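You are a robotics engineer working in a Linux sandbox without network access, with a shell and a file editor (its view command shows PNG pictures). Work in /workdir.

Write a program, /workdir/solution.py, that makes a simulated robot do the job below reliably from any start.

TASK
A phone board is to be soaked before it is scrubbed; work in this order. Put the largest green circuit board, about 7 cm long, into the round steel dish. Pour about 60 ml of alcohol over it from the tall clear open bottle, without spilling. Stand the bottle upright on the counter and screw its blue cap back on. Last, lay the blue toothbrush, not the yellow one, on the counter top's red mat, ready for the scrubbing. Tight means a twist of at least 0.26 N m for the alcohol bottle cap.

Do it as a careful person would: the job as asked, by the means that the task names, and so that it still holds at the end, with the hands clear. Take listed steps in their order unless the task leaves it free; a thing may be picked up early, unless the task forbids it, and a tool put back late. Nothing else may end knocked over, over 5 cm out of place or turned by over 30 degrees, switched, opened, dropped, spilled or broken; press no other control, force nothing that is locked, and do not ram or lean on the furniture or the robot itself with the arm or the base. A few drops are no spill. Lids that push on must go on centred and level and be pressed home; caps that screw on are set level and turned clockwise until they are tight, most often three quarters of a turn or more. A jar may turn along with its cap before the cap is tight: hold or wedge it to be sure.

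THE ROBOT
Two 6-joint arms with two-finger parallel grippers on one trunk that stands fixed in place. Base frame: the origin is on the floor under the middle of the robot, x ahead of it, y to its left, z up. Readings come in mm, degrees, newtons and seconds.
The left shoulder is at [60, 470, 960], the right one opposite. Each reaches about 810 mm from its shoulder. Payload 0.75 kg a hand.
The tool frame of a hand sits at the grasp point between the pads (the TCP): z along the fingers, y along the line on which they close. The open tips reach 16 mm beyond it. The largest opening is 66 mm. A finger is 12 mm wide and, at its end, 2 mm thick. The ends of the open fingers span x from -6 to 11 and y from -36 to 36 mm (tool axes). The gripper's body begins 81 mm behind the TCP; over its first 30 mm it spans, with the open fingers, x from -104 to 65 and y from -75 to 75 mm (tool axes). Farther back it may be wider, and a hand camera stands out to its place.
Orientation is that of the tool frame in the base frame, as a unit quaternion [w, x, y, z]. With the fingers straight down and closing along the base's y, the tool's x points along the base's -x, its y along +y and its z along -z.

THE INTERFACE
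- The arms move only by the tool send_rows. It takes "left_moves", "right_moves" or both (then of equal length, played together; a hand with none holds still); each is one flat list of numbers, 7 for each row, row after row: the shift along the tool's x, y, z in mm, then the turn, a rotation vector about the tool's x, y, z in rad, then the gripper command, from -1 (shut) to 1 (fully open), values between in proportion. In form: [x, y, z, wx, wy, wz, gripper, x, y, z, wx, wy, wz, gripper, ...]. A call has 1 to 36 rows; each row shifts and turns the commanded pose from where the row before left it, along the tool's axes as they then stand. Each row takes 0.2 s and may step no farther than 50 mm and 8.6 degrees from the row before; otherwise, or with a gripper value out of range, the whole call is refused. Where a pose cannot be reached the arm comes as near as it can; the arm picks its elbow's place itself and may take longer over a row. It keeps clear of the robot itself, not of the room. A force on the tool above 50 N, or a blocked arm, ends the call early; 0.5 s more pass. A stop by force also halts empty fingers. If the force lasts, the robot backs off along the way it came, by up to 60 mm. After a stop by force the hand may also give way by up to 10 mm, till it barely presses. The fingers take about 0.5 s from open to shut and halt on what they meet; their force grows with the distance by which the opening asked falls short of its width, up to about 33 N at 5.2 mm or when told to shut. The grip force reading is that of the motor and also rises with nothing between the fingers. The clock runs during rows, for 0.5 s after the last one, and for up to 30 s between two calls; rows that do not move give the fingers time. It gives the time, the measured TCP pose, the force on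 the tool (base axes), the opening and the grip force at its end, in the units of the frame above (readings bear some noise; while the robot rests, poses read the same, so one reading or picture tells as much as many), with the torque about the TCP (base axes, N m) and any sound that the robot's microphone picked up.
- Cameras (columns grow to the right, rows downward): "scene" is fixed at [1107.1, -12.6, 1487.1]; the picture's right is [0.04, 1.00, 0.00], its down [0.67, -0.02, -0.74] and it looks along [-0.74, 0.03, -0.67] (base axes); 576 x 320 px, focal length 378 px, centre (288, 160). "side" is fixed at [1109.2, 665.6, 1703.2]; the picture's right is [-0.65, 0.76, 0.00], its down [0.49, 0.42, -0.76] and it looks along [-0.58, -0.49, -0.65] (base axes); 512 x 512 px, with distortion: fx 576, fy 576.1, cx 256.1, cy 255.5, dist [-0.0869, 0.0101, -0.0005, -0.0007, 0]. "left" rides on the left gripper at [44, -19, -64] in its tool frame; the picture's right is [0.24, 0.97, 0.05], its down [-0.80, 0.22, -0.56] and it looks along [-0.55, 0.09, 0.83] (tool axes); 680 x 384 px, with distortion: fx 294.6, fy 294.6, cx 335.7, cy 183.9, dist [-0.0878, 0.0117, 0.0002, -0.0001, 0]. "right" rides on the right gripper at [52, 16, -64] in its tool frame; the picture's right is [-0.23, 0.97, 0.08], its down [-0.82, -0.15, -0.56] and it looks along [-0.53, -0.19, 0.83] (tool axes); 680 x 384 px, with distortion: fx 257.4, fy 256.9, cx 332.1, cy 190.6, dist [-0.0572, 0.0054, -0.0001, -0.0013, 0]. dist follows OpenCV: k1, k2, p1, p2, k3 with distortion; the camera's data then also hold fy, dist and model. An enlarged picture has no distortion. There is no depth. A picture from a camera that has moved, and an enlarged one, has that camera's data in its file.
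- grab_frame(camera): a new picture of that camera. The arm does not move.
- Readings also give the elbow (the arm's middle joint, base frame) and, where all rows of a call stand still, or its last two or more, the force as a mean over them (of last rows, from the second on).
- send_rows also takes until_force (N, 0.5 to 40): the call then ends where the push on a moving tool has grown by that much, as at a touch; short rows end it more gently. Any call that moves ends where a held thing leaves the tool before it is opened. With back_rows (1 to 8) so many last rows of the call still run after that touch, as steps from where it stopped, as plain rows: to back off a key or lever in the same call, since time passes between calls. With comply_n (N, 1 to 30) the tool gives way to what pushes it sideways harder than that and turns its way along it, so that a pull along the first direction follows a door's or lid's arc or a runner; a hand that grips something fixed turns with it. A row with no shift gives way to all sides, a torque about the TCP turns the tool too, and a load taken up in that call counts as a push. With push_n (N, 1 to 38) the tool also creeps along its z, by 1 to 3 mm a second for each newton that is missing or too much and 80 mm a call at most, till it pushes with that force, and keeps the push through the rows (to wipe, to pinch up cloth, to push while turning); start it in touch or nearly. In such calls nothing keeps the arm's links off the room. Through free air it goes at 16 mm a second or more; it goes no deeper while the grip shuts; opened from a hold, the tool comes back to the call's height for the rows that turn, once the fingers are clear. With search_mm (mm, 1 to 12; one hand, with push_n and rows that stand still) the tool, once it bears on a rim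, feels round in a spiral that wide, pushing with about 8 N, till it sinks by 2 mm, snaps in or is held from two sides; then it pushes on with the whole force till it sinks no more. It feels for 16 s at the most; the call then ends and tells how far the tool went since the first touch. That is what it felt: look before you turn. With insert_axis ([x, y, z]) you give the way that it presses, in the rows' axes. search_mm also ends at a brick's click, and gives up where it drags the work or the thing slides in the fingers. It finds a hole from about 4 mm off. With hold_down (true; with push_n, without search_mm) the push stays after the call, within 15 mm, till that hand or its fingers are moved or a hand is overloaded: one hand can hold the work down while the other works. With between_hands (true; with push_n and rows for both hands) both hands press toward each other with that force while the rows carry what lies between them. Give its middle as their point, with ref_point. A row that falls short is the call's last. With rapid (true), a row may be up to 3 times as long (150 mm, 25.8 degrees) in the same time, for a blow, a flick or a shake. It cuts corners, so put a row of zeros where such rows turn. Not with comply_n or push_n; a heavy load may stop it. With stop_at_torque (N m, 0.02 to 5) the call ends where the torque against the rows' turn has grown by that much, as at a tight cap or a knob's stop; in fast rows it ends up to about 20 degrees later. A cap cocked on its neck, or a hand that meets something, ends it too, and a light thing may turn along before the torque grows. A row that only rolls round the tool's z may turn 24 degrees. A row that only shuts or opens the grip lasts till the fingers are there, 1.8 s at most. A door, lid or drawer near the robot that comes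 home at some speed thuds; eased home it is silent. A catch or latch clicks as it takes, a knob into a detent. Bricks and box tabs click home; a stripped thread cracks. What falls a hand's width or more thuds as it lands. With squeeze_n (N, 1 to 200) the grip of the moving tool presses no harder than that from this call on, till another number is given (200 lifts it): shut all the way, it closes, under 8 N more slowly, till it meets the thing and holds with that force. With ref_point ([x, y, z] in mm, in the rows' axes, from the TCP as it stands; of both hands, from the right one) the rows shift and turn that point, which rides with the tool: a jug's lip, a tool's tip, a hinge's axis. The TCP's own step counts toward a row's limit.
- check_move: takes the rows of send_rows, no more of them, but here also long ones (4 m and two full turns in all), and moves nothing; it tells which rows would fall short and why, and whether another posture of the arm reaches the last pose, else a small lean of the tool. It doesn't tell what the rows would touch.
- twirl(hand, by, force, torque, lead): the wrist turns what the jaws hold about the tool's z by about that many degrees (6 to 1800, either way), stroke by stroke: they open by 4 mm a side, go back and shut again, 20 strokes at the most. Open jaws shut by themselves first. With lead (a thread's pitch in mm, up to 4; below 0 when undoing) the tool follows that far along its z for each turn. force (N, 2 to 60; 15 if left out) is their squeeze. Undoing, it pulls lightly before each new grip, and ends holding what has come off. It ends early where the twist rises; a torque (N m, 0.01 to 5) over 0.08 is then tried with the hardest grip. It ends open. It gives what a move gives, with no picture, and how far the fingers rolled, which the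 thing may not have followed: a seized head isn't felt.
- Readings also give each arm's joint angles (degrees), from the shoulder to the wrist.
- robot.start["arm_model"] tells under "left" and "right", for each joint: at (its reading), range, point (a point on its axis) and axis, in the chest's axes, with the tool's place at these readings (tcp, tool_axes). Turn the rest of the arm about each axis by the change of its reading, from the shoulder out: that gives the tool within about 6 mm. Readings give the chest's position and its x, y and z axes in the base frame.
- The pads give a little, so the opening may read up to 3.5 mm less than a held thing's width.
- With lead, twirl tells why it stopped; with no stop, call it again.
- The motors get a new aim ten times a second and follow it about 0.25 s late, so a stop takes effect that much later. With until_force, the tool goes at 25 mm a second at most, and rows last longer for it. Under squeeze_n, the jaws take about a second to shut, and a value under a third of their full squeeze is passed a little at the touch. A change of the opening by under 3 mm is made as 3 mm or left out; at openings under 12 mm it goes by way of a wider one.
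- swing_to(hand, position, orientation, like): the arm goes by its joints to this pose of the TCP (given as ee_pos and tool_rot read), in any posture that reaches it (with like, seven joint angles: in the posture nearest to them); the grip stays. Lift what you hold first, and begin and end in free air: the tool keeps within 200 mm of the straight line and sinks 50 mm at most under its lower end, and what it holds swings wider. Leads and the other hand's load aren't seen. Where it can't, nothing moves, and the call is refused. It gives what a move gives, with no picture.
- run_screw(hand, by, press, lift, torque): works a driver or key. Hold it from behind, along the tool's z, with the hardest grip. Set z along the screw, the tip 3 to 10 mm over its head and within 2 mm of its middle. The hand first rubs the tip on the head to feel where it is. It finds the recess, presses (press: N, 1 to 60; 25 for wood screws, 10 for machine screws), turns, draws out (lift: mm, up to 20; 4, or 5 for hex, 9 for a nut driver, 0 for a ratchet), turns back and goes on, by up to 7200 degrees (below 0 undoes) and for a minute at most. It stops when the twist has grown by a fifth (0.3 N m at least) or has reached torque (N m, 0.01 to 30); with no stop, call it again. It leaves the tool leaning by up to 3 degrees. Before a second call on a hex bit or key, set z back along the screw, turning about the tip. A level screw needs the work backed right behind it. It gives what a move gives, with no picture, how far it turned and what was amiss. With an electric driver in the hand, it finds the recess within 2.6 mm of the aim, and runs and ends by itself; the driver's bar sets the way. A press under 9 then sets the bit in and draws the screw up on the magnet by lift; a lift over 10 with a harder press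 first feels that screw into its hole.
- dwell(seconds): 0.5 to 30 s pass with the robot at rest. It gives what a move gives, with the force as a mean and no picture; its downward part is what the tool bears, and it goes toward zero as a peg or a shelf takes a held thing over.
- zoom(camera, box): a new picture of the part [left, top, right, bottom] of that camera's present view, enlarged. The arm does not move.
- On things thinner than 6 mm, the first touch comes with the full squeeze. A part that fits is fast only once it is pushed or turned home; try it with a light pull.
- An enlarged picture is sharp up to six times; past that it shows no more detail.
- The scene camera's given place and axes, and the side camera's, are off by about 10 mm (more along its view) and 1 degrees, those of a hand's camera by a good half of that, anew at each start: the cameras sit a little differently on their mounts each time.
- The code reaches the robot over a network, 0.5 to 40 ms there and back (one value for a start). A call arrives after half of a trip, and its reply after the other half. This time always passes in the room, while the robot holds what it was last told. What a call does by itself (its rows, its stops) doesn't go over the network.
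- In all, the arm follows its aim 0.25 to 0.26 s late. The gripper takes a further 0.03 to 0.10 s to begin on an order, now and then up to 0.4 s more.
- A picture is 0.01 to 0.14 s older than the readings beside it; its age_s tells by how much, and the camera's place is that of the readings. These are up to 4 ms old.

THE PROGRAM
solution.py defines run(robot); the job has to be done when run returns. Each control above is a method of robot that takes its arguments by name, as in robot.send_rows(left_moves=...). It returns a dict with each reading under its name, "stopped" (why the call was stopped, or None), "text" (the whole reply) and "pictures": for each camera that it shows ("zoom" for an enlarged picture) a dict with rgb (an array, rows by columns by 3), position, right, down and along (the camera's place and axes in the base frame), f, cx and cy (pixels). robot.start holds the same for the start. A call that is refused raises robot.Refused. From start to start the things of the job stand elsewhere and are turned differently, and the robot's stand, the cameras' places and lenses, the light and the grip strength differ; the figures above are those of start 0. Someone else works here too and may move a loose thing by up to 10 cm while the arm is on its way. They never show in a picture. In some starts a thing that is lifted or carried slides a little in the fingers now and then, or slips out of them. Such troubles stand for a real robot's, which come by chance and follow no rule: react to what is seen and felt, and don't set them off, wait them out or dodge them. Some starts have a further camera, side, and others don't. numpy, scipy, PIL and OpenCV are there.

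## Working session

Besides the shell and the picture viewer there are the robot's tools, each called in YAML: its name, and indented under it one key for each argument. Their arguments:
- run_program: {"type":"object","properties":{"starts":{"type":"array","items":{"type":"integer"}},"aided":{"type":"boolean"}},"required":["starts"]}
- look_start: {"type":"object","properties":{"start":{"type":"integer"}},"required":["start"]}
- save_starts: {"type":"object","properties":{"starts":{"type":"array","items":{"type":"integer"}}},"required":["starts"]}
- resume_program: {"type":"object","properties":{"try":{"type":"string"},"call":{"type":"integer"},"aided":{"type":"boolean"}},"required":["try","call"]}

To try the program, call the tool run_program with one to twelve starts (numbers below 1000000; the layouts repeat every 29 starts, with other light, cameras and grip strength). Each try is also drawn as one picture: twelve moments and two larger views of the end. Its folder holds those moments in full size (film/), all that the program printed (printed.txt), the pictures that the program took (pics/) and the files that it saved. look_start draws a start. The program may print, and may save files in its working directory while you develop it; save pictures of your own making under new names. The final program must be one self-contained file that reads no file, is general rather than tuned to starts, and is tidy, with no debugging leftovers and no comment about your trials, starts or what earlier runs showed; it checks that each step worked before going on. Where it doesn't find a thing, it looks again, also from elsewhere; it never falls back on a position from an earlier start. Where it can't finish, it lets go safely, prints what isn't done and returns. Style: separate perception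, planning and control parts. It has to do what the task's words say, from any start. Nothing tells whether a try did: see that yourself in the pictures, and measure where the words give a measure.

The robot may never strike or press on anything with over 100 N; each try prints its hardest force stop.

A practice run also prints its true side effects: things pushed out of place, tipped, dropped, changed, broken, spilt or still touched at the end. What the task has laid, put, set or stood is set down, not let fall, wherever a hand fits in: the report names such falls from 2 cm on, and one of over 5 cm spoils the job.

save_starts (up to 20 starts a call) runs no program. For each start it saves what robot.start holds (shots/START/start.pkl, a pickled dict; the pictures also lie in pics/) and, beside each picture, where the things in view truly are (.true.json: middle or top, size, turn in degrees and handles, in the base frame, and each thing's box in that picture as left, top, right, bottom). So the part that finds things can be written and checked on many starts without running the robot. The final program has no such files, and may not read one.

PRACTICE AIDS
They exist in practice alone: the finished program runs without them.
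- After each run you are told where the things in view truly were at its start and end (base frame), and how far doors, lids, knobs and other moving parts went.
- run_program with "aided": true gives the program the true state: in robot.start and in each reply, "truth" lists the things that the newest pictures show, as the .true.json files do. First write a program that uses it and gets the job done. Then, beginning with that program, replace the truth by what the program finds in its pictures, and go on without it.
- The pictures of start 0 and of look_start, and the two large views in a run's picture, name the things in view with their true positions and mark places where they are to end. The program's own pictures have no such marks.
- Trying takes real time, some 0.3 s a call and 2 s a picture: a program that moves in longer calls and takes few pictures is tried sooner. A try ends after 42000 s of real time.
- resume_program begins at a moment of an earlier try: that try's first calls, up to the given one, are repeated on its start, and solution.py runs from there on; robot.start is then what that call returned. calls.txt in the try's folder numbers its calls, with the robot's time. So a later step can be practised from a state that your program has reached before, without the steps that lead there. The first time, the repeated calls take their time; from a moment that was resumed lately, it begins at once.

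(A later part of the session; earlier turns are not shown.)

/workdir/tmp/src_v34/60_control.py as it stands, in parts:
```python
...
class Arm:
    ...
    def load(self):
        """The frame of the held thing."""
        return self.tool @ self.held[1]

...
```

```bash
cd /workdir && cat src/70_job.py
```

```text
class Worker:
    """The skills of both arms together: looking, reaching, taking hold and putting down."""

    def __init__(self, robot):
        self.robot = robot
        self.arms = self.left, self.right = [Arm(robot, hand) for hand in HANDS]
        self.left.other, self.right.other = self.right, self.left
        self.scene = Scene()
        self.plan = Planner(self.scene)
        self.surveys = 0
        self.origins = {}       # where each thing was last taken from
        self.mislaid = set()    # things that have to be looked for
        self.trusted = set()    # things that a search found in place after all

    # ---- looking ---------------------------------------------------------------------

    def survey(self):
        """Look at the counter from all round, calibrate the arms and find the things."""
        views, rise = [], 15 * self.surveys * UP
        self.surveys += 1
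        for arm in self.arms:
            arm.swing(rest_posture(arm))
        for arm in self.arms:
            for place in SURVEY:
                q = arm.nominal.solve(shifted(mirrored(arm.hand, *place), rise), arm.q)
                if q is not None:
                    arm.follow([q], 44, 7.8)
                    views.append(arm.look())
            arm.follow([rest_posture(arm)], 44, 7.8)
        models, points, miss = calibrate(self.robot.start, views)
        note("calibrated", miss, len(points))
        if miss > 0.8:
            raise Trouble("the arms' pictures don't agree")
        for view in views:
            arm = self.arms[HANDS.index(view.hand)]
            arm.model = models[arm.hand]
            view.frame, view.blockers = arm.model.camera(view.q), arm.blockers(view.q, view.gap)[:4]
        self.scene = read_scene(views, points)
        self.plan = Planner(self.scene)
        for name in sorted(LEAST_SCORE.keys() - self.scene.things.keys()):
            self.seek(name)

    def seek(self, name):
        """Look for a thing from several sides: near where it was, then all over the counter."""
        free = [arm for arm in self.arms if not arm.held]
        if not free:
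            raise Trouble(f"no hand is free to look for the {name}")
        self.go_to_rest(*free)
        before = self.scene.things.get(name)
        found = None if before is None else self.seek_near(name, before, free)
        if found is None:
            views = []
            for arm in free:
                for place in SURVEY[::2]:
                    self.go(arm, arm.model.postures(mirrored(arm.hand, *place))[0])
                    views.append(arm.look())
                self.go_to_rest(arm)
            found = locate(name, views, self.scene.counter)
        if found is None:
            raise Trouble(f"the {name} is nowhere to be seen")
        self.scene.things[name] = found
        self.mislaid.discard(name)
        self.trusted.discard(name)
        if before is not None and max(apart(found, before)) < 6:
            self.trusted.add(name)
        self.go_to_rest(*free)

    def seek_near(self, name, before, arms):
        near, views, found = before[:3, 3], [], None
        arm = min(arms, key=lambda arm: norm(arm.model.shoulder - near))
        while found is None and len(views) < 3:
            avoid = [heading(near - view.eye) for view in views]
            self.go(arm, self.plan.vantage(arm, near, 62, 340, avoid))
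            views.append(arm.look())
            if len(views) > 1:
                found = locate(name, views, self.scene.counter, near, 150)
        return confirm(name, views, before) if found is None else found

    def recheck(self, arm, name, view=None):
        """Look again at a thing and correct its place; returns the small correction as a frame."""
        before = self.scene.things[name]
        found = confirm(name, [view or arm.look()], before)
        if found is None and name in self.trusted:
            found = before
        if found is None or max(apart(found, before)) > 11:
            self.mislaid.add(name)
            raise Trouble(f"the {name} isn't where it was")
        self.scene.things[name] = found
        return found @ inverse(before)

    def watch(self, arm, name, dip, distance):
        """A picture from some way off that shows a thing in its known place."""
        self.go(arm, self.plan.vantage(arm, self.scene.things[name][:3, 3], dip, distance))
        arm.open_to(WIDEST_GAP)
        view = arm.look()
        self.recheck(arm, name, view)
        return view

    @staticmethod
    def check_load(arm):
        """See how the held thing sits in the fingers; tells whether that showed clearly."""
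        found = in_fingers(arm.held[0], [arm.look(at_load=True)], arm.load, arm.tool)
        if found is not None:
            arm.held = arm.held[0], inverse(arm.tool) @ found
        return found is not None

    # ---- moving and handling ---------------------------------------------------------

    def go(self, arm, q):
        if np.abs(q - arm.goal).max() > 0.05:
            arm.follow(self.plan.route(arm, q), *((24, 6) if arm.held else (38, 7.5)))

    def go_to_rest(self, *arms):
        for arm in arms:
            self.go(arm, rest_posture(arm))
            if not arm.held:
                arm.open_to(WIDEST_GAP)

    def come_to(self, arm, name, choice):
        """Go to where a chosen approach to a thing begins; returns the pose in which it ends."""
        if choice.q is None:
            raise Trouble(f"the {arm.hand} hand can't get at the {name}")
        self.go(arm, choice.q)
        return self.recheck(arm, name) @ choice.tool

    def holder(self, name):
        return next((arm for arm in self.arms if arm.holds(name)), None)

    def take_hold(self, arm, name):
        self.trusted.discard(name)
        arm.take_hold(name, self.scene.things[name])
        self.origins[name] = self.scene.things.pop(name)

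    def pick_up(self, arm, name):
        """Take the board, the cap or the brush from above."""
        arm.open_to(HANDLING[name].look_gap)
        tool = self.come_to(arm, name, self.plan.pick(arm, name))
        arm.open_to(HANDLING[name].take_gap)
        arm.line(shifted(tool, 22 * UP))
        if name != "board":
            tool = self.recheck(arm, name) @ tool
        if name == "cap":
            arm.creep(tool, 0.9)
        else:
            arm.creep(shifted(tool, 5 * UP), 1.1)
            arm.touch_down(tool)
        self.take_hold(arm, name)
        arm.line(shifted(arm.tool, 25 * UP), mm=8)

    def grip_bottle(self, arm, choice):
        arm.open_to(WIDEST_GAP)
        tool = self.come_to(arm, "bottle", choice)
        arm.line(shifted(tool, -44 * unit(tool[:3, 2] * [1, 1, 0])))
        arm.creep(self.recheck(arm, "bottle") @ tool, 2.5)
        self.take_hold(arm, "bottle")

    def carry_bottle(self, arm, frame):
        """Carry the upright bottle to a frame, making up for what it slides in the fingers."""
        path = self.plan.carry(arm, arm.goal, arm.grasp, frame)
        if path is None:
            raise Trouble("there is no free way for the bottle")
        arm.follow(path, 12, 4)
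        self.check_load(arm)
        arm.line(frame @ arm.grasp)

    def put_down(self, arm, frame):
        """Set the held thing down at a frame on the counter."""
        hover = shifted(frame, HANDLING[arm.held[0]].hover * UP)
        if arm.holds("bottle"):
            self.carry_bottle(arm, hover)
        else:
            self.go(arm, posture_for(arm, hover @ arm.grasp))
        arm.creep(shifted(frame, 7 * UP) @ arm.grasp, 3)
        arm.touch_down(frame @ arm.grasp)
        self.let_go(arm, self.scene.counter)

    def let_go(self, arm, z):
        """Open the fingers on a thing that rests at height z, and draw the hand back."""
        name = arm.held[0]
        self.scene.things[name] = levelled(arm.load, z)
        arm.open_to(HANDLING[name].free_gap)
        self.draw_back(arm)

    def draw_back(self, arm):
        """Bring a hand into free air: back from round the bottle, or else upward."""
        bottle = self.scene.things.get("bottle")
        if (bottle is not None and lean_of(arm.tool) < 125
                and norm(apply(bottle, 75 * UP) - arm.tool[:3, 3]) < 80):
            arm.open_to(WIDEST_GAP)
            arm.line(backed_off(arm.tool), mm=10)
        elif arm.tool[2, 3] < self.scene.counter + 190:
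            arm.follow(lifting(arm, 45), 10, 4)
        arm.regain_aim()

    # ---- after a Trouble -------------------------------------------------------------

    def free_hands(self):
        """Take stock of what the hands still hold and bring them into free air."""
        for arm in (self.right, self.left):
            arm.read(arm.call(self.robot.dwell, seconds=1))
            if arm.lost_load:
                self.mislaid.add(arm.held[0])
                self.let_go(arm, self.scene.counter)
            elif not arm.holds("bottle"):
                if not arm.held and arm.grip == -1:
                    arm.open_to(min(arm.gap + 12, WIDEST_GAP))
                self.draw_back(arm)
            elif lean_of(arm.load) > 25:
                arm.line(levelled(arm.load, self.scene.counter + 60) @ arm.grasp)

    def recover(self):
        if self.scene.ground:
            self.free_hands()
            for name in sorted(self.mislaid - {"board"}):
                self.seek(name)

    def give_up(self):
        """Put what the hands hold back where it was, and draw them clear."""
        if not self.scene.ground:
            return
        with suppress(Trouble):
            self.free_hands()
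        for arm in (self.right, self.left):
            with suppress(Trouble):
                if arm.held and arm.held[0] in self.scene.things:
                    self.let_go(arm, self.scene.counter)
                elif arm.held:
                    self.put_down(arm, self.origins[arm.held[0]])
                self.go_to_rest(arm)


# ======================================================================================
# The job
# ======================================================================================

# In ml. The first part of the dose shows how the bottle pours, so that the rest comes out right.
DOSE, FIRST_PART, LEAST_DOSE = 60.0, 38.0, 55.0
# The twist to be read in N m, which has the wrist's friction in it, and the least turn of a
# cap that has run down its thread.
CAP_TWIST, LEAST_CAP_TURN = 0.52, 190.0
CAP_SEAT = 9.0
ATTEMPTS = 8


class Job(Worker):
    """The steps of the job. Each checks its result and can be begun anew after a Trouble."""

    def __init__(self, robot):
        super().__init__(robot)
        self.full = self.volume = None
        self.lag, self.swept, self.poor_sights = LIP_LAG, [], []
        self.cap_turn, self.cap_jams = 0.0, 0

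    def attempt(self, step):
        """Try a step, several times if need be; tells whether it got done."""
        note("step", step.__name__, self)
        self.trusted.clear()
        for count in range(ATTEMPTS):
            try:
                if count:
                    self.recover()
                step()
                return True
            except (Trouble, ValueError, cv2.error) as trouble:
                note("TROUBLE", str(trouble), type(trouble).__name__)
                print(f"Trouble: {trouble}.")
        return False

    # ---- board -----------------------------------------------------------------------

    def put_board_in_dish(self):
        arm = self.holder("board")
        if arm is None:
            if "board" in self.origins and self.board_is_in(self.left):
                return
            if "board" in self.mislaid:
                self.seek("board")
            arm = min(self.arms, key=lambda arm: self.plan.pick(arm, "board"))
            self.go_to_rest(arm.other)
            self.pick_up(arm, "board")
        tool = self.come_to(arm, "dish", self.plan.place(arm, "board", arm.grasp))
        arm.creep(shifted(tool, DISH_HEIGHT * UP), 2)
        arm.line(self.recheck(arm, "dish") @ tool, mm=5, free=False)
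        note("lowered", (arm.tool - tool)[:3, 3], lean_of(arm.load), arm)
        if arm.tool[2, 3] > tool[2, 3] + 8:
            raise Trouble("the board doesn't go into the dish")
        self.mislaid.add("board")
        self.let_go(arm, self.scene.counter)
        if not self.board_is_in(arm):
            raise Trouble("the board isn't in the dish")

    def board_is_in(self, arm):
        self.go_to_rest(arm.other)
        view = self.watch(arm, "dish", 72, 250)
        note("in dish", view)
        inside = board_in_dish(view, self.scene.things["dish"])
        if inside:
            del self.scene.things["board"]
        return inside

    # ---- alcohol ---------------------------------------------------------------------

    def pour_alcohol(self):
        if self.full and self.full - self.volume >= LEAST_DOSE:
            return
        arm = self.holder("bottle") or self.take_bottle(to_pour=True)
        frames = self.bring_to_dish(arm)
        if self.full is None:
            self.volume = self.full = self.measure(arm, DOSE, 200)
            if self.full is None:
                raise Trouble("the level in the bottle can't be seen")
        for _ in range(4):
            dose = DOSE if self.volume < self.full else FIRST_PART
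            tilts = self.tip(arm, frames, self.full - dose)
            before, self.volume = self.volume, volume_after(self.volume, tilts, self.lag)
            seen = self.measure(arm, self.volume - 25, min(self.volume + 35, before + 3))
            note("POURED", before, self.volume, seen, max(tilts), self.lag, lambda: tilts)
            if seen is not None:
                self.volume, self.lag = seen, lag_shown(before, tilts, seen)
            if self.full - self.volume >= LEAST_DOSE:
                print(f"Poured {self.full - self.volume:.0f} ml.")
                return
        raise Trouble(f"only {self.full - self.volume:.0f} ml are poured")

    def take_bottle(self, to_pour):
        self.go_to_rest(*self.arms)
        spots = self.plan.capping_spots(self.left)
        choices = {self.right: self.plan.take_bottle(self.right, spots, to_pour)}
        if choices[self.right].cost > 25:
            choices[self.left] = self.plan.take_bottle(self.left, spots, to_pour)
        arm = min(choices, key=choices.get)
        self.grip_bottle(arm, choices[arm])
        return arm

    def bring_to_dish(self, arm):
        """Hold the bottle upright beside the dish; returns its frames by tilt for the pour."""
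        self.go_to_rest(arm.other)
        self.check_load(arm)
        _, frames = self.plan.pour(arm, arm.goal, arm.grasp)
        if frames is None:
            self.stand_bottle()
            raise Trouble("the bottle has to be taken anew to reach the dish")
        self.carry_bottle(arm, frames(0))
        self.swept = arm.path([frames(tilt) @ arm.grasp for tilt in range(0, 97, 8)])[::2]
        self.post_lookout(arm)
        return frames

    def post_lookout(self, arm):
        """Bring the other hand to where it sees both the bottle in this one and the dish."""
        self.go(arm.other, self.plan.vantage(
            arm.other, apply(arm.load, 70 * UP), 52, 250, self.poor_sights, self.swept,
            apply(self.scene.things["dish"], DISH_HEIGHT * UP)))

    def measure(self, arm, least, most):
        """The millilitres in the bottle that this arm holds upright, seen by the other; or None."""
        for _ in range(3):
            view = arm.other.zoom(apply(arm.load, 1.15 * SKINS["bottle"]))
            note("level", view, arm.load)
            volume = volume_seen(view, arm.load, least, most)
            if volume is not None:
                return volume
            self.poor_sights.append(heading(arm.load[:3, 3] - view.eye))
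            self.post_lookout(arm)
        return None

    def tip(self, arm, frames, rest):
        """Pour down to a rest and right the bottle again; returns the rows' tilts."""
        way_in, way_out = dose_tilts(self.volume, rest, self.lag)
        tilt = 0

        def turn_to(goal):
            tilts = np.linspace(tilt, goal, int(abs(goal - tilt) / 6) + 2)[1:]
            arm.line(*[frames(t) @ arm.grasp for t in tilts])
            self.check_load(arm)
            if max(apart(arm.load, frames(goal))) > 3:
                arm.line(frames(goal) @ arm.grasp, mm=5, degrees=2)
            return goal

        def rows(tilts):
            arm.play([arm.path([frames(t) @ arm.grasp])[-1] for t in tilts])
            return tilts[-1]

        try:
            for goal in (30, way_in[0] - 2):
                tilt = turn_to(goal)
                self.recheck(arm.other, "dish")
            tilt = rows(way_in)
            error = lean_of(arm.load) - tilt
            note("top", tilt, lean_of(arm.load), arm)
            tilt = rows(way_out)
        finally:
            turn_to(0)
        return np.add([*way_in, *way_in[-1:] * PAUSE_ROWS, *way_out], error)

    def stand_bottle(self):
        arm = self.holder("bottle")
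        if arm:
            self.go_to_rest(arm.other)
            self.check_load(arm)
            frame = self.plan.stand(arm, arm.goal, arm.grasp, self.plan.capping_spots(self.left))
            self.put_down(arm, self.origins["bottle"] if frame is None else frame)
            self.recheck(arm, "bottle")

    # ---- cap -------------------------------------------------------------------------

    def screw_cap_on(self):
        holder, capper = self.left, self.right
        if self.scene.on_counter("cap") or not (holder.held and self.scene.on_counter("bottle")):
            self.make_room_for_capping(holder, capper)
            if self.scene.on_counter("cap"):
                self.pick_up(capper, "cap")
                self.go_to_rest(capper)
            self.grip_bottle(holder, self.plan.steady(holder))
            self.scene.things["bottle"] = levelled(holder.load, self.scene.counter)
        if capper.held and not any(self.seat_cap(capper) for _ in range(3)):
            self.leave_bottle(holder)
            self.put_down(capper, self.origins["cap"])
            raise Trouble("the cap doesn't go onto the neck")
        if not any(self.turn_cap(capper) for _ in range(3)):
            raise Trouble("the cap doesn't get tight")
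        self.leave_bottle(holder)

    def leave_bottle(self, holder):
        self.go_to_rest(holder.other)
        if holder.held:
            self.let_go(holder, self.scene.counter)
        self.go_to_rest(holder)

    def make_room_for_capping(self, holder, capper):
        """Draw both hands back, and move the bottle if they can't work on it where it stands."""
        if not self.scene.on_counter("bottle"):
            self.stand_bottle()
        self.leave_bottle(holder)
        if self.plan.steady(holder) == NO_WAY:
            if capper.held:
                self.put_down(capper, self.origins["cap"])
            self.take_bottle(to_pour=False)
            self.stand_bottle()
            self.go_to_rest(*self.arms)

    def seat_cap(self, arm):
        """Set the cap on the neck and let go of it; tells whether it went on.

        It fits too closely to be set on straight. So its lowered edge is drawn against the
        neck, which centres it, and then it is tipped level.
        """
        bottle = self.scene.things["bottle"]

        def over(height, tilt=0, slide=0):
            return capping(arm.model.shoulder, bottle, arm.held[1][:3, 3], height, tilt, slide)

        self.go(arm, posture_for(arm, over(HANDLING["cap"].hover)))
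        arm.squeeze_hard()
        self.check_load(arm)
        arm.creep(over(13), 4)
        bottle = centre_on_neck(arm.look(), bottle)
        arm.line(over(9), over(6, 18, 3))
        arm.creep(over(-2.5, 18, 3), 2.5)
        arm.line(over(-3, 18, -3), mm=1.5, free=False)
        arm.line(over(-3.5, 8, -3), over(-5, 0, -2), mm=1.5, degrees=2, free=False)
        arm.line(over(-7), mm=2, free=False)
        note("hooked", (arm.tool - over(0))[:3, 3], arm)
        if arm.tool[2, 3] < over(-3)[2, 3]:
            arm.touch_down(over(-CAP_SEAT), 4)
            note("seated", (arm.tool - over(0))[:3, 3], arm)
            if arm.tool[2, 3] + cap_rise(arm.look(at_load=True), arm.load) < over(-5)[2, 3]:
                self.scene.things["cap"], self.cap_turn = levelled(arm.load, arm.load[2, 3]), 0.0
                arm.open_to(HANDLING["cap"].free_gap)
                return True
        self.draw_back(arm)
        return False

    def turn_cap(self, arm):
        """Grip the seated cap anew and turn it by one stroke; tells whether it ended tight."""
        lip_at_cap = shifted(self.scene.things["cap"], -BOTTLE_HEIGHT * UP)
        tool = capping(arm.model.shoulder, lip_at_cap, CAP_IN_TOOL, 0)
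        note("regrip", (arm.tool - tool)[:3, 3], apart(arm.tool, tool)[1], arm)
        if max(apart(arm.tool, tool)) > 3:
            arm.open_to(HANDLING["cap"].take_gap)
            self.go(arm, posture_for(arm, shifted(tool, 30 * UP)))
            self.check_cap(arm)
            arm.creep(tool)
        arm.shut_on("cap")
        arm.squeeze_hard()
        wound = arm.q[5]
        tight = any(arm.screw_home(CAP_TWIST) for _ in range(3))
        self.cap_turn += arm.q[5] - wound
        note("turned", tight, self.cap_turn, arm)
        if tight and self.cap_turn < LEAST_CAP_TURN and self.cap_jams < 2:
            arm.roll(wound - arm.q[5] - 10, 24)
            tight, self.cap_turn, self.cap_jams = False, 0.0, self.cap_jams + 1
        arm.open_to(HANDLING["cap"].take_gap)
        self.draw_back(arm)
        self.check_cap(arm)
        return tight

    def check_cap(self, arm):
        cap = self.scene.things["cap"]
        if not cap_on_neck(arm.look(), cap):
            self.scene.things["cap"] = levelled(cap, self.scene.counter)
            self.mislaid.add("cap")
            raise Trouble("the cap isn't on the bottle")

    # ---- brush -----------------------------------------------------------------------

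    def lay_brush_on_mat(self):
        arm = self.right
        if not arm.held:
            if "brush" in self.origins and self.brush_is_on_mat(arm):
                return
            self.pick_up(arm, "brush")
        choice = self.plan.place(arm, "brush", arm.grasp)
        if choice.q is None:
            self.put_down(arm, self.origins["brush"])
            raise Trouble("the mat is out of reach")
        self.go(arm, choice.q)
        if mat_share(arm.look(), levelled(choice.tool @ arm.held[1], self.scene.counter)) < 0.6:
            self.mislaid.add("mat")
            raise Trouble("the mat was moved")
        arm.creep(shifted(choice.tool, 8 * UP), 3)
        arm.touch_down(choice.tool)
        self.let_go(arm, self.scene.counter + MAT_THICKNESS)
        if not self.brush_is_on_mat(arm):
            raise Trouble("the brush isn't on the mat")

    def brush_is_on_mat(self, arm):
        view = self.watch(arm, "brush", 62, 300)
        note("on mat", view)
        self.go_to_rest(arm)
        return mat_share(view, self.scene.things["brush"]) > 0.85


def run(robot):
    job = Job(robot)
    steps = [(job.survey, "find the things"),
             (job.put_board_in_dish, "put the board into the dish"),
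             (job.pour_alcohol, "pour the alcohol over it"),
             (job.stand_bottle, "stand the bottle on the counter"),
             (job.screw_cap_on, "screw its cap on"),
             (job.lay_brush_on_mat, "lay the blue toothbrush on the mat")]
    for index, (step, _) in enumerate(steps):
        if not job.attempt(step):
            job.give_up()
            print("Not done: " + "; ".join(aim for _, aim in steps[index:]) + ".")
            return
    print("Done.")
```

```bash
cd /workdir && cat dev/build.sh dev/hook.py dev/x1.py dev/res.py dev/ed.py dev/lv.py dev/st.py dev/sum.sh dev/p10.py; ls; ls runs | tail -20; df -h . | tail -1
```

```text
cd /workdir; cat src/*.py dev/hook.py dev/x1.py "$@" > solution.py; python -c "import ast;ast.parse(open('/workdir/solution.py').read())"


import pickle as _pk, os as _os, traceback as _tb, time as _time
np.set_printoptions(precision=1,suppress=True,linewidth=190,legacy='1.25')
_N=[]; _F=open('notes.txt','w'); _S=int(_os.getcwd().split('start')[-1].split('_')[0]) if 'start' in _os.getcwd() else 0
def _fmt(x):
    if isinstance(x,View): return f'V{x.n}'
    if isinstance(x,(float,np.floating)): return f'{x:.2f}'
    if isinstance(x,np.ndarray) and x.shape==(4,4): return str(x[:3,3])
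    if isinstance(x,dict): return str(x.get('stopped'))+' | '+' / '.join(l for l in x['text'].split('\n') if not l.startswith(('left','right','chest','truth')))[:500]
    return str(x) if not callable(x) and not isinstance(x,(Job,Arm)) else ''
_X={}
def note(tag,*a):
    if tag=='view':
        v=a[0]; v.n=len(_rec.log); _N.append((tag,v.n,v)); return
    _N.append((tag,len(_rec.log),*[('V',x.n) if isinstance(x,View) else x for x in a if not callable(x) and not isinstance(x,(Job,Arm,dict))]))
    if tag!='sent': print(len(_rec.log),_rec.t,tag,*map(_fmt,a),file=_F,flush=True)
    if tag=='step': _save(a[1],a[0])
    if tag in _X: _X[tag](*a)
def _save(job,name):
    if job.scene.ground is None: return
    d=dict(call=len(_rec.log),arms=[{k:(v.__dict__ if isinstance(v,ArmModel) else v) for k,v in a.__dict__.items() if k not in('robot','other','reply')} for a in job.arms],scene=(job.scene.counter,job.scene.ground.__dict__,job.scene.things),job={k:v for k,v in job.__dict__.items() if k not in('robot','arms','left','right','scene','plan')})
    _pk.dump(d,open(f'state_{name}.pkl','wb'))
class _Rec:
    def __init__(s,r): s._r=r; s.log=[]; s.start=r.start; s.Refused=r.Refused; s.t=0
    def __getattr__(s,n):
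        f=getattr(s._r,n)
        def g(**k):
            try: r=f(**k)
            except s.Refused as e:
                s.log.append((n,k,str(e))); raise
            s.t=r.get('t',s.t); s.log.append((n,k,{**r,'pictures':None,'wall':_time.time()})); return r
        return g
_run=run
def run(robot):
    global _rec
    _rec=_Rec(robot)
    try: _run(_rec)
    except Exception: print(_tb.format_exc(),file=_F,flush=True); print(_tb.format_exc()[-120:])
    finally:
        _pk.dump((_rec.start,_rec.log),open('log.pkl','wb'))
        _pk.dump([(*n[:2],{k:v for k,v in n[2].__dict__.items() if k not in('cues','hidden')}) if n[0]=='view' else n for n in _N],open('notes.pkl','wb'))
def _T(arm): return {o['name']:o for o in arm.reply.get('truth') or []}
def _top(tilt,t,arm):
    b=_T(arm).get('alcohol bottle')
    if b: note('true tilt',b['tilt'],b['foot_top_z'],b['centre'],apply(arm.load,74*UP))
def _poured(*a): _N.append(('tilts',0,a[-1]()))
def _rel(a,b):
    def f(*x):
        T=_T(x[-1])
        if a in T and b in T: note('true',np.subtract(T[a]['centre'],T[b]['centre']),T[a]['tilt'],T[b]['tilt'])
    return f
_c=_rel('alcohol bottle cap','alcohol bottle')
_X.update(top=_top,POURED=_poured,hooked=_c,regrip=_c,seated=_c,turned=_c,lowered=_rel('donor board','steel wash dish'))
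def restore(robot,run0,step,first=None):
    import glob
    run0=glob.glob(f'/workdir/runs/{run0}_start{_S}')[0]
    robot.start=_pk.load(open((f'/workdir/runs/{first}_start{_S}' if first else run0)+'/log.pkl','rb'))[0]; d=_pk.load(open(f'{run0}/state_{step}.pkl','rb')); job=Job(robot); job.__dict__.update(d['job'])
    for a,s in zip(job.arms,d['arms']):
        for k,v in s.items():
            if k in('model','nominal'): m=ArmModel.__new__(ArmModel); m.__dict__=v; v=m
            setattr(a,k,v)
    G=Ground.__new__(Ground); G.__dict__=d['scene'][1]; job.scene=Scene(d['scene'][0],G,d['scene'][2]); job.plan=Planner(job.scene)
    return job
def tru(arm,name):
    o=[o for o in arm.reply['truth'] if o['name']==name][0]; return np.r_[o['centre'],o['yaw'],o['tilt']]
def edit(p,*pairs):
    s=open(p).read()
    for a,b in zip(pairs[::2],pairs[1::2]):
        assert s.count(a)==1,(p,a,s.count(a)); s=s.replace(a,b)
    open(p,'w').write(s)
def cut(p,a,b,new):
    s=open(p).read(); i=s.index(a); j=s.index(b,i+1) if b else len(s); open(p,'w').write(s[:i]+new+s[j:])
import pickle,sys,glob,json
for _f in sorted(glob.glob('/workdir/src/[1-6]*.py')): exec(compile(open(_f).read(),_f,'exec'))
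np.set_printoptions(precision=2,suppress=True,linewidth=190,legacy='1.25')
def loadviews(run):
    out=[]
    for d in pickle.load(open(f'/workdir/runs/{run}/views.pkl','rb')):
        v=View(d,d['frame'],d['hand'],d['q'],d['gap']); v.name=d['name']; v.d=d; out.append(v)
    return out
def circ(c,r,R=np.eye(3),n=90):
    a=np.linspace(0,2*np.pi,n,endpoint=False); return np.array(c)+np.c_[r*np.cos(a),r*np.sin(a),0*a]@R.T
def dots(im,px,col=(255,0,0),s=1,r=0):
    for p in np.reshape(px,(-1,2)):
        if np.all(np.abs(p)<5000): cv2.circle(im,tuple(np.round((p+.5)*s-.5).astype(int).tolist()),r,col,-1)
def big(v,s): return cv2.resize(v.rgb if hasattr(v,'rgb') else v,None,fx=s,fy=s,interpolation=cv2.INTER_CUBIC if s>=1 else cv2.INTER_AREA)
def show(ims,cols=2,name='m'):
    H=max(i.shape[0] for i in ims); W=max(i.shape[1] for i in ims); rows=(len(ims)+cols-1)//cols
    M=np.zeros((rows*H,cols*W,3),np.uint8)
    for k,i in enumerate(ims):
        if i.ndim==2: i=np.dstack([i]*3)
        M[(k//cols)*H:(k//cols)*H+i.shape[0],(k%cols)*W:(k%cols)*W+i.shape[1]]=i
    cv2.imwrite(f'/workdir/tmp/{name}.png',M[...,::-1])
def logviews(run,errs=None):
    st,log=pickle.load(open(f'/workdir/runs/{run}/log.pkl','rb')); e=np.load(f'/workdir/runs/{errs or run}/err.npy'); out=[]
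    for n,k,r in log:
        if n in('grab_frame','zoom') and k['camera'] in HANDS:
            h=k['camera']; p=r['pictures'][h if n=='grab_frame' else 'zoom']; N=ArmModel(st,h); M=ArmModel(st,h,e[HANDS.index(h)])
            q=min(N.postures(picture_pose(p)@inverse(N.mount)),key=lambda x:abs(x-last[h]).sum()); out.append(View(p,M.camera(q),h,q,gaps[h]))
        elif not isinstance(r,str):
            for h in HANDS:
                if h+'_joint angles' in r: last[h]=np.array(r[h+'_joint angles'])[ArmModel.MOVING]; gaps[h]=r[h+'_finger_gap']
    return st,out
last={}; gaps={}
NAMES=dict(board='donor board',dish='steel wash dish',bottle='alcohol bottle',cap='alcohol bottle cap',brush='old toothbrush',mat='red heat mat')
def calviews(run):
    st,V=logviews(run); e=np.load(f'/workdir/runs/{run}/err.npy'); M={h:ArmModel(st,h,x) for h,x in zip(HANDS,e)}
    for v in V: v.blockers=[apply(M[v.hand].tool(v.q),wire(p,6)) for p in finger_parts(v.gap)+body_parts(v.gap,0)[:2]]
    T={o['name']:o for o in st['truth']}
    return V,T,M
def note(*a): pass
def notes(run):
    N=pickle.load(open(glob.glob(f'/workdir/runs/{run}')[0]+'/notes.pkl','rb')); V={}
    for n in N:
        if n[0]=='view': v=View.__new__(View); v.__dict__=n[2]; V[n[1]]=v
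    return [(n[0],n[1],*[V[x[1]] if isinstance(x,tuple) and x[:1]==('V',) else x for x in n[2:]]) for n in N if n[0]!='view'],V
def picviews(run):
    from PIL import Image
    d=glob.glob(f'/workdir/runs/{run}')[0]; S=pickle.load(open(d+'/state_put_board_in_dish.pkl','rb')); out=[]
    def mk(x): m=ArmModel.__new__(ArmModel); m.__dict__=x; return m
    for f in sorted(glob.glob(d+'/pics/*.png')):
        h=f[:-4].split('_')[-1]
        if h not in HANDS or '/000_' in f: continue
        p=json.load(open(f[:-3]+'json')); p['rgb']=np.array(Image.open(f).convert('RGB')); a=S['arms'][HANDS.index(h)]; N,M=mk(a['nominal']),mk(a['model'])
        q=N.postures(picture_pose(p)@inverse(N.mount))[0]; v=View(p,M.camera(q),h,q,66); v.blockers=[apply(M.tool(q),wire(x,6)) for x in finger_parts(66)+body_parts(66,0)[:2]]; out.append(v)
    return out,S
exec(open('/workdir/dev/lv.py').read())
def mk(x): m=ArmModel.__new__(ArmModel); m.__dict__=x; return m
def state(run,step):
    d=pickle.load(open(f'/workdir/runs/{run}/state_{step}.pkl','rb')); A=[]
    for s in d['arms']:
        a=Arm.__new__(Arm); a.__dict__={k:mk(v) if k in('model','nominal') else v for k,v in s.items()}; A.append(a)
    A[0].other,A[1].other=A[::-1]; G=Ground.__new__(Ground); G.__dict__=d['scene'][1]; S=Scene(d['scene'][0],G,d['scene'][2])
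    return *A,S,Planner(S)
def groundpic(S):
    g=S.ground; im=np.dstack([(g.clutter_distance<0)*200,np.clip(g.bare_radius*3,0,255),(g.bare_radius>38)*200]).astype(np.uint8); im=cv2.resize(im,None,fx=2,fy=2,interpolation=0)
    for n,F in S.things.items():
        p=((F[:2,3]-g.LOW)/2)[::-1].astype(int).tolist(); cv2.circle(im,p,3,(255,255,255),-1); cv2.putText(im,n,p,0,.4,(255,255,0))
    return im
cd /workdir; for d in runs/$1_start*; do echo "== $d"; grep -E "POURED|hooked|seated|turned|TROUB|Error|hold board" $d/notes.txt | awk '{$2="";print}' | cut -c1-110 | tr '\n' ';'; echo; done
exec(open('/workdir/dev/lv.py').read())
import time
class Fake:
    def __init__(s,st): s.start=st
def setup(r):
    st=pickle.load(open(f'shots/{r}/start.pkl','rb')); z,th,g=pickle.load(open(f'tmp/syn{r}.pkl','rb')); G=Ground.__new__(Ground); G.__dict__=g
    L,R=Arm(Fake(st),'left'),Arm(Fake(st),'right'); L.other=R; R.other=L
    for a in (L,R): a.q=a.goal=a.model.postures(mirrored(a.hand,*REST))[0]
    S=Scene(z,G,th); return L,R,S,Planner(S)
def T(n,f):
    t=time.time(); x=f(); c=getattr(x,"cost",x is not None); t=time.time()-t; print("" if c is True else f"{n}:{c:.0f} ",f"({n} {t:.0f}s) " if t>3 else "",end="",sep=""); return x
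LS=[0]
def note(*a):
    if a[0]=='stand': LS[0]=a[1]
def bottlejob(L,R,S,P):
    sp=T('spots',lambda:P.capping_spots(L)); print(len(sp),'%.0f'%min([c for c,_ in sp]+[999]),end=' ')
    for to_pour in (True,False):
        A=R; c=T('take',lambda:P.take_bottle(R,sp,to_pour))
        if c.cost>25:
            d=T('takeL',lambda:P.take_bottle(L,sp,to_pour))
            if d.cost<c.cost: c=d; A=L
        if c.q is None: print('FAIL',end=' '); return
        T('rt',lambda:P.route(A,c.q)); b=S.things.pop('bottle'); g=inverse(b)@c.tool; A.q=A.goal=trace(A.model,c.q,[c.tool])[-1]
        if to_pour:
            f=T('pour',lambda:P.pour(A,A.q,g)[1]); A.q=A.goal=P.carry(A,A.q,g,f(0))[-1]; print(int(A.q[4]),int(g[2,3]),end=' ')
        p=T('stand',lambda:P.stand(A,A.q,g,sp)); A.q=A.goal=rest_posture(A); S.things['bottle']=b if p is None else p
        if p is not None: print('%.0f'%LS[0],p[:2,3].round(),end=' '); return
if __name__=='__main__':
  for r in sys.argv[1:]:
    L,R,S,P=setup(r); print(r,end=' ')
    c=T('board',lambda:P.pick(L,'board')); T('rt',lambda:P.route(L,c.q)); S.things.pop('board')
    bottlejob(L,R,S,P)
    T('cap',lambda:P.pick(R,'cap')); S.things.pop('cap'); c=T('brush',lambda:P.pick(R,'brush')); print(flush=True)
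dev
pics
runs
shots
solution.py
src
start0
tmp
025_start9
033_start10
033_start8
034_start10
034_start8
035_start0
035_start1
035_start13
035_start8
036_start0
037_start118
037_start119
037_start120
037_start121
037_start122
037_start123
037_start125
037_start127
037_start128
037_start131
/dev/vda        252G  5.3G   76G   7% /
```

```bash
cd /workdir && cp -r src tmp/src_v37 && grep -hE "POURED|wall " runs/03[57]_start*/notes.txt | cut -c1-90 | awk '{$1="";$2="";print}' | tr '\n' ';' | fold -w 230; echo; cat dev/l1.py; ls dev | tr '\n' ' '
```

```text
  wall 0.86 86.20 166.01 1.47 1.09;  wall 0.89 86.20 110.84 1.43 1.07;  POURED 166.01 109.49 110.84 88.62 11.00;  wall 0.92 86.20 147.29 1.07 0.74;  wall 0.93 86.20 89.16 0.82 0.60;  POURED 147.29 87.31 89.16 91.00 11.00;  wall 0.
84 85.20 160.59 0.92 0.53;  wall 0.84 85.40 92.12 0.72 0.39;  POURED 160.59 102.68 92.12 89.34 11.00;  wall 0.93 86.20 165.51 1.24 0.99;  wall 0.92 86.20 106.89 1.45 1.20;  POURED 165.51 106.07 106.89 88.98 11.00;  wall 0.88 85.80
 126.60 1.57 1.13;  wall 0.89 86.00 94.09 1.50 0.99;  POURED 126.60 90.34 94.09 90.58 11.00;  wall 0.89 86.00 69.46 1.49 0.82;  POURED 94.09 66.80 69.46 93.74 15.00;  wall 0.93 87.00 144.82 1.39 1.12;  wall 0.90 86.80 104.92 1.24 
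1.03;  POURED 144.82 106.34 104.92 88.88 11.00;  wall 0.88 86.80 82.76 0.95 0.83;  POURED 104.92 80.27 82.76 91.44 9.50;  wall 0.81 86.40 125.12 1.29 0.94;  wall 0.84 86.20 90.64 0.99 0.71;  POURED 125.12 87.29 90.64 90.93 11.00; 
 wall 0.84 86.40 70.93 0.94 0.68;  POURED 90.64 65.08 70.93 93.86 14.50;  wall 0.86 86.40 70.44 0.87 0.53;  POURED 70.93 65.00 70.44 94.11 21.00;  wall 0.87 86.40 70.44 0.88 0.68;  POURED 70.44 64.32 70.44 95.95 33.00;  wall 0.85 
86.40 70.44 0.84 0.62;  POURED 70.44 65.13 70.44 98.06 44.50;  wall 0.82 86.40 69.95 0.86 0.62;  POURED 70.44 65.39 69.95 97.94 44.50;  wall 0.86 86.20 171.92 1.24 0.87;  wall 0.85 86.00 120.19 1.12 0.60;  POURED 171.92 134.45 120
.19 86.03 11.00;  wall 0.86 86.00 112.81 1.13 0.66;  POURED 120.19 109.62 112.81 86.62 -4.00;  wall 0.88 86.80 60.10 0.51 0.06;  wall 0.81 85.40 200.00 0.51 0.18;  wall 0.89 85.20 168.96 0.52 0.08;  wall 0.74 86.40 200.00 0.45 0.0
4;  wall 0.92 85.80 200.00 0.42 0.04;  wall 0.88 86.60 60.10 0.58 0.23;  wall 0.77 85.40 200.00 0.37 0.03;  wall 0.89 85.00 169.95 0.58 0.09;  wall 0.91 86.80 168.96 0.59 0.24;  wall 0.81 85.80 200.00 0.47 0.11;  wall 0.72 86.00 2
00.00 0.45 0.01;  wall 0.78 85.60 65.02 0.43 0.04;  wall 0.87 84.80 169.45 0.58 0.34;  wall 0.87 85.00 128.08 1.06 0.85;  POURED 169.45 130.53 128.08 86.43 11.00;  wall 0.88 85.00 111.33 0.70 0.41;  POURED 128.08 109.27 111.33 88.
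13 8.50;  wall 0.90 86.20 123.15 1.56 1.24;  wall 0.88 86.20 83.25 0.62 0.40;  POURED 123.15 83.62 83.25 91.35 11.00;  wall 0.88 86.20 74.88 0.66 0.22;  wall 0.90 86.20 74.38 0.80 0.19;  wall 0.74 86.20 63.55 1.07 0.11;  POURED 83
.25 61.96 None 93.69 10.50;  wall 0.87 86.20 165.02 1.12 0.72;  wall 0.87 86.40 122.17 1.28 0.77;  POURED 165.02 127.90 122.17 86.68 11.00;  wall 0.86 86.20 101.97 1.28 0.82;  POURED 122.17 104.26 101.97 88.26 5.00;  wall 0.87 84.
80 122.17 1.11 0.76;  wall 0.81 85.20 78.82 0.67 0.42;  POURED 122.17 86.32 78.82 91.03 11.00;  wall 0.86 85.20 68.47 1.17 0.98;  POURED 78.82 62.83 68.47 92.55 3.00;  wall 0.85 84.20 65.52 0.85 0.27;  POURED 68.47 61.68 65.52 93.
19 10.00;  wall 0.93 86.00 159.60 0.56 0.44;  wall 0.93 86.00 118.72 0.98 0.78;  POURED 159.60 120.05 118.72 87.49 11.00;  wall 0.96 86.20 109.85 0.85 0.61;  POURED 118.72 96.57 109.85 89.61 9.50;  wall 0.93 86.00 98.03 0.75 0.62;
  POURED 109.85 99.59 98.03 90.80 26.00;
exec(open('/workdir/dev/lv.py').read())
ims=[]
def note(tag,*a):
    if tag!='wall': return
    print(name,np.array(a[:-1]),end=' '); logs,ins,fall,tint,sc=a[-1]()
    im=np.clip(np.exp(logs-np.median(logs[200:300],axis=(0,1)))*120,0,255); im[~ins]*=.4
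    g=lambda x:np.dstack([np.clip(128+128*x,0,255)*ins]*3)
    parts=[im]+([g(fall/.2),g(tint/.04)] if FULL else [])+[np.zeros((len(sc),40,3))]
    for r,s in enumerate(sc): parts[-1][r,:int(max(s,0)*25)]=255
    im=np.hstack(parts).astype(np.uint8); im[sc.argmax(),90:110]=(255,0,0); im=im[::-1].copy(); cv2.putText(im,f'{name} {a[2]:.1f}',(2,374),0,.45,(255,255,0)); ims.append(im)
FULL=int(sys.argv[1])
for a in sys.argv[2:]:
    for d in sorted(glob.glob('runs/'+a)):
        if d.endswith('007_start22'): L=[(k,v,v.d['B']) for k,v in enumerate(loadviews(d[5:])) if v.name=='level'][::2]
        else: L=[(n[2].n,n[2],n[3]) for n in notes(d[5:])[0] if n[0]=='level']
        for k,v,B in L: name=f'{d[14:]}:{k}'; print(volume_seen(v,B,0,250))
show(ims,3 if FULL else 8)
ba0.py ba1.py build.sh common.py design.py e1.py e10.py e11.py e12.py e2.py e3.py e4.py e5.py e6.py e7.py e8.py e9.py ed.py fing.py fing2.py fit0.py fr.py fr2.py hook.py l1.py lib0.py lv.py mem.py mkscene.py mont.py p1.py p10.py p11.py p12.py p2.py p3.py p4.py p5.py p6.py p7.py p8.py p9.py plat.py res.py st.py sum.sh sv.py t1.py t2.py t3.py t4.py t5.py tc.py tr.py vol.py x1.py x2.py 
```

```bash
cd /workdir && grep -B3 -E "TROUBLE.*(slip|leav|left the)" runs/0[1-3]*/notes.txt | cut -c1-210 | tail -60; cat dev/tr.py
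```

```text
--
runs/025_start11/notes.txt-141 235.3 touch 0 [-0.1 -0.5  0.3] 6.40
runs/025_start11/notes.txt-142 236.6 touch 2 [ 0.2 -0.6 -0.7] 6.20
runs/025_start11/notes.txt-143 237.9 touch 4 [ 0.5 -0.7 -0.7] 10.80
runs/025_start11/notes.txt:145 240.5 TROUBLE the left arm stopped: stopped in row 4 (left hand): the held thing left the tool; the commanded pose is now the measured one
--
runs/025_start12/notes.txt-138 250.2 creep [0.5] [-0.1 -0.5  0.6] 0.22
runs/025_start12/notes.txt-139 251.6 touch 0 [ 0.1 -0.3  1.9] 9.60
runs/025_start12/notes.txt-140 252.9 touch 2 [ 0.4 -0.5  1.8] 14.80
runs/025_start12/notes.txt:142 255.6 TROUBLE the left arm stopped: stopped in row 4 (left hand): the held thing left the tool; the commanded pose is now the measured one
--
runs/025_start12/notes.txt-169 297.4 touch 0 [0.2 0.  2.1] 9.80
runs/025_start12/notes.txt-170 298.7 touch 2 [ 0.4 -0.2  2. ] 13.40
runs/025_start12/notes.txt-172 301.6 hold board 31.60 [-1.9  1.6 19. ]
runs/025_start12/notes.txt:173 303.4 TROUBLE the left arm stopped: stopped in row 4 (left hand): the held thing left the tool; the commanded pose is now the measured one
--
runs/025_start6/notes.txt-71 139.6 confirm dish inf 0.79 [-1.5  0.9  0. ] 0.00
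runs/025_start6/notes.txt-72 139.6 fingers board 0.83 [-0.3 -0.2  0. ] [-0.1 -0.2 -0.1]
runs/025_start6/notes.txt-75 144.4 creep [0.2] [-0.   0.   0.3] 0.28
runs/025_start6/notes.txt:76 146.2 TROUBLE the left arm stopped: stopped in row 5 (left hand): the held thing left the tool; the commanded pose is now the measured one
--
runs/025_start7/notes.txt-109 201.6 creep [0.7] [-0.1  0.7  0.3] 0.21
runs/025_start7/notes.txt-110 203.5 hold bottle 53.70 [59.1  0.1 20.6]
runs/025_start7/notes.txt-111 203.5 fingers bottle 0.84 [ 0.5  0.5 -0.7] [-0.   0.6  0. ]
runs/025_start7/notes.txt:112 207.0 TROUBLE the left arm stopped: stopped in row 7 (left hand): the held thing left the tool; the commanded pose is now the measured one
--
runs/025_start8/notes.txt-64 128.7 touch 2 [-0.1  0.6 -0.6] 10.40
runs/025_start8/notes.txt-65 130.0 touch 4 [ 0.6  0.4 -0.6] 14.70
runs/025_start8/notes.txt-67 132.8 hold board 31.80 [-2.4 -0.7 16.6]
runs/025_start8/notes.txt:68 134.4 TROUBLE the left arm stopped: stopped in row 3 (left hand): the held thing left the tool; the commanded pose is now the measured one
--
runs/025_start8/notes.txt-125 224.8 touch 0 [-0.6  0.4 -0.1] 6.80
runs/025_start8/notes.txt-126 226.2 touch 2 [-0.   0.5 -0.7] 10.70
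runs/025_start8/notes.txt-127 227.5 touch 4 [ 0.3  0.5 -0.8] 13.90
runs/025_start8/notes.txt:129 230.0 TROUBLE the left arm stopped: stopped in row 3 (left hand): the held thing left the tool; the commanded pose is now the measured one
--
runs/025_start8/notes.txt-157 274.3 touch 2 [-0.  -1.3 -0.6] 9.90
runs/025_start8/notes.txt-158 275.7 touch 4 [ 0.9 -1.4 -0.6] 16.20
runs/025_start8/notes.txt-160 278.5 hold board 31.60 [-1.  -1.4 16.8]
runs/025_start8/notes.txt:161 280.3 TROUBLE the left arm stopped: stopped in row 3 (left hand): the held thing left the tool; the commanded pose is now the measured one
--
runs/025_start8/notes.txt-190 326.9 touch 2 [ 0.4  0.2 -0.7] 11.50
runs/025_start8/notes.txt-191 328.2 touch 4 [ 1.4  0.2 -0.6] 16.20
runs/025_start8/notes.txt-193 331.1 hold board 31.90 [-2.6 -1.8 16.6]
runs/025_start8/notes.txt:194 333.2 TROUBLE the left arm stopped: stopped in row 3 (left hand): the held thing left the tool; the commanded pose is now the measured one
--
runs/035_start0/notes.txt-211 384.8 touch 0 [-0.3  0.4  0.8] 6.40
runs/035_start0/notes.txt-212 386.1 touch 2 [-0.2  0.4  0.9] 10.20
runs/035_start0/notes.txt-214 389.1 hold brush 14.20
runs/035_start0/notes.txt:216 393.6 TROUBLE the right arm stopped: stopped in row 7 (right hand): the held thing left the tool; the commanded pose is now the measured one Trouble
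--
runs/037_start118/notes.txt-62 129.9 touch 2 [-0.   0.5 -0.1] 11.10
runs/037_start118/notes.txt-63 131.2 touch 4 [ 1.8 -0.4 -0.4] 17.60
runs/037_start118/notes.txt-65 134.5 hold board 7.60
runs/037_start118/notes.txt:67 139.3 TROUBLE the left arm stopped: stopped in row 9 (left hand): the held thing left the tool; the commanded pose is now the measured one Trouble
--
runs/037_start118/notes.txt-92 186.1 touch 2 [ 1.   0.3 -1. ] 7.40
runs/037_start118/notes.txt-93 187.5 touch 4 [ 1.   0.3 -1.1] 8.60
runs/037_start118/notes.txt-95 190.5 hold board 7.60
runs/037_start118/notes.txt:96 192.5 TROUBLE the left arm stopped: stopped in row 6 (left hand): the held thing left the tool; the commanded pose is now the measured one Trouble
exec(open('/workdir/dev/lv.py').read())
# truth changes along a run
for run in sys.argv[1:]:
    st,log=pickle.load(open(glob.glob(f'runs/{run}')[0]+'/log.pkl','rb')); last={o['name']:np.r_[o.get('centre') or o['top'],o.get('tilt',0)] for o in st['truth']}
    for i,(n,k,r) in enumerate(log):
        if isinstance(r,str): print(i+1,'REFUSED',r); continue
        for o in r.get('truth') or []:
            p=np.r_[o.get('centre') or o['top'],o.get('tilt',0)]
            if norm(p-last.get(o['name'],p))>1.5: print(i+1,r.get('t'),o['name'],p,o['yaw'])
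            last[o['name']]=p
```

```bash
cd /workdir && cat > tmp/q.py <<'E'
import pickle,glob,numpy as np
for d in sorted(glob.glob('runs/0[2-3]*_start*')):
    try: st,log=pickle.load(open(d+'/log.pkl','rb'))
    except Exception: continue
    for i,(n,k,r) in enumerate(log):
        if isinstance(r,dict) and r.get('stopped') and 'left the tool' in r['stopped']:
            h='left' if 'left hand' in r['stopped'] else 'right'
            prev=[x[2] for x in log[:i] if isinstance(x[2],dict) and h+'_ee_pos' in x[2]][-1]
            print(d[5:],i,h,prev[h+'_ee_pos'],prev[h+'_finger_gap'],'->',r[h+'_ee_pos'],r[h+'_finger_gap'])
E
python tmp/q.py; python dev/tr.py 037_start118 | head -20
```

```text
025_start11 92 left [350.3, 269.2, 798.0] 38.0 -> [350.0, 269.0, 798.2] 14.2
025_start11 118 left [374.4, 254.4, 798.3] 38.3 -> [373.4, 252.7, 798.3] 14.2
025_start11 144 left [398.5, 237.4, 798.2] 38.6 -> [398.8, 238.1, 798.4] 13.9
025_start12 141 left [358.3, 110.4, 806.1] 37.7 -> [358.5, 109.4, 806.2] 14.3
025_start12 172 left [348.9, 86.8, 806.3] 31.6 -> [349.6, 87.1, 823.0] 0.0
025_start6 75 left [346.7, 56.6, 822.8] 31.8 -> [347.9, 56.6, 812.8] 11.5
025_start7 111 left [407.6, -13.7, 844.4] 53.7 -> [404.8, 3.2, 907.0] 0.0
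025_start8 67 left [410.8, 358.6, 793.9] 31.8 -> [412.0, 357.9, 808.8] 1.3
025_start8 128 left [408.6, 417.0, 793.8] 37.8 -> [408.8, 417.2, 793.8] 14.1
025_start8 160 left [407.7, 448.6, 794.2] 31.6 -> [408.5, 448.9, 809.1] 0.0
025_start8 193 left [404.4, 489.3, 794.0] 31.9 -> [404.3, 489.2, 808.8] 0.0
035_start0 215 right [399.4, -329.6, 823.1] 14.2 -> [522.8, -260.2, 831.7] 0.0
036_start0 141 left [462.8, 347.8, 798.2] 17.9 -> [462.8, 347.8, 798.3] 0.0
037_start118 66 left [356.7, 319.5, 819.8] 7.6 -> [439.9, 163.8, 860.5] 0.0
037_start118 95 left [434.1, 197.0, 794.1] 7.6 -> [433.4, 197.8, 820.4] 0.0
63 131.2 donor board [350. 353. 779.   0.] 123.0
66 136.4 donor board [347. 353. 803.   0.] 123.0
67 139.3 donor board [425. 233. 779.   0.] 121.0
95 190.5 donor board [428. 234. 779.   0.] 118.0
128 252.5 donor board [430. 231. 779.   0.] 117.0
129 254.5 donor board [429. 232. 804.   0.] 117.0
130 257.4 donor board [459. 108. 853.  17.] 118.0
132 259.0 donor board [460. 113. 846.  16.] 119.0
133 260.6 donor board [456. 111. 839.  16.] 118.0
134 262.1 donor board [455. 109. 834.  16.] 118.0
136 265.1 donor board [455. 109. 794.  16.] 118.0
137 266.4 donor board [456. 108. 783.   0.] 118.0
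150 291.9 alcohol bottle [418. -84. 852.   0.] -178.0
152 296.6 alcohol bottle [516.  35. 865.   0.] 170.0
157 305.2 alcohol bottle [513.  40. 874.  30.] 174.0
161 310.8 alcohol bottle [512.  41. 847.  79.] -151.0
164 316.6 alcohol bottle [513.  42. 852.  90.] -135.0
165 321.4 alcohol bottle [513.  41. 847.  75.] -155.0
166 326.5 alcohol bottle [516.  37. 868.   1.] 170.0
169 330.1 alcohol bottle [513.  39. 873.  30.] 174.0
```

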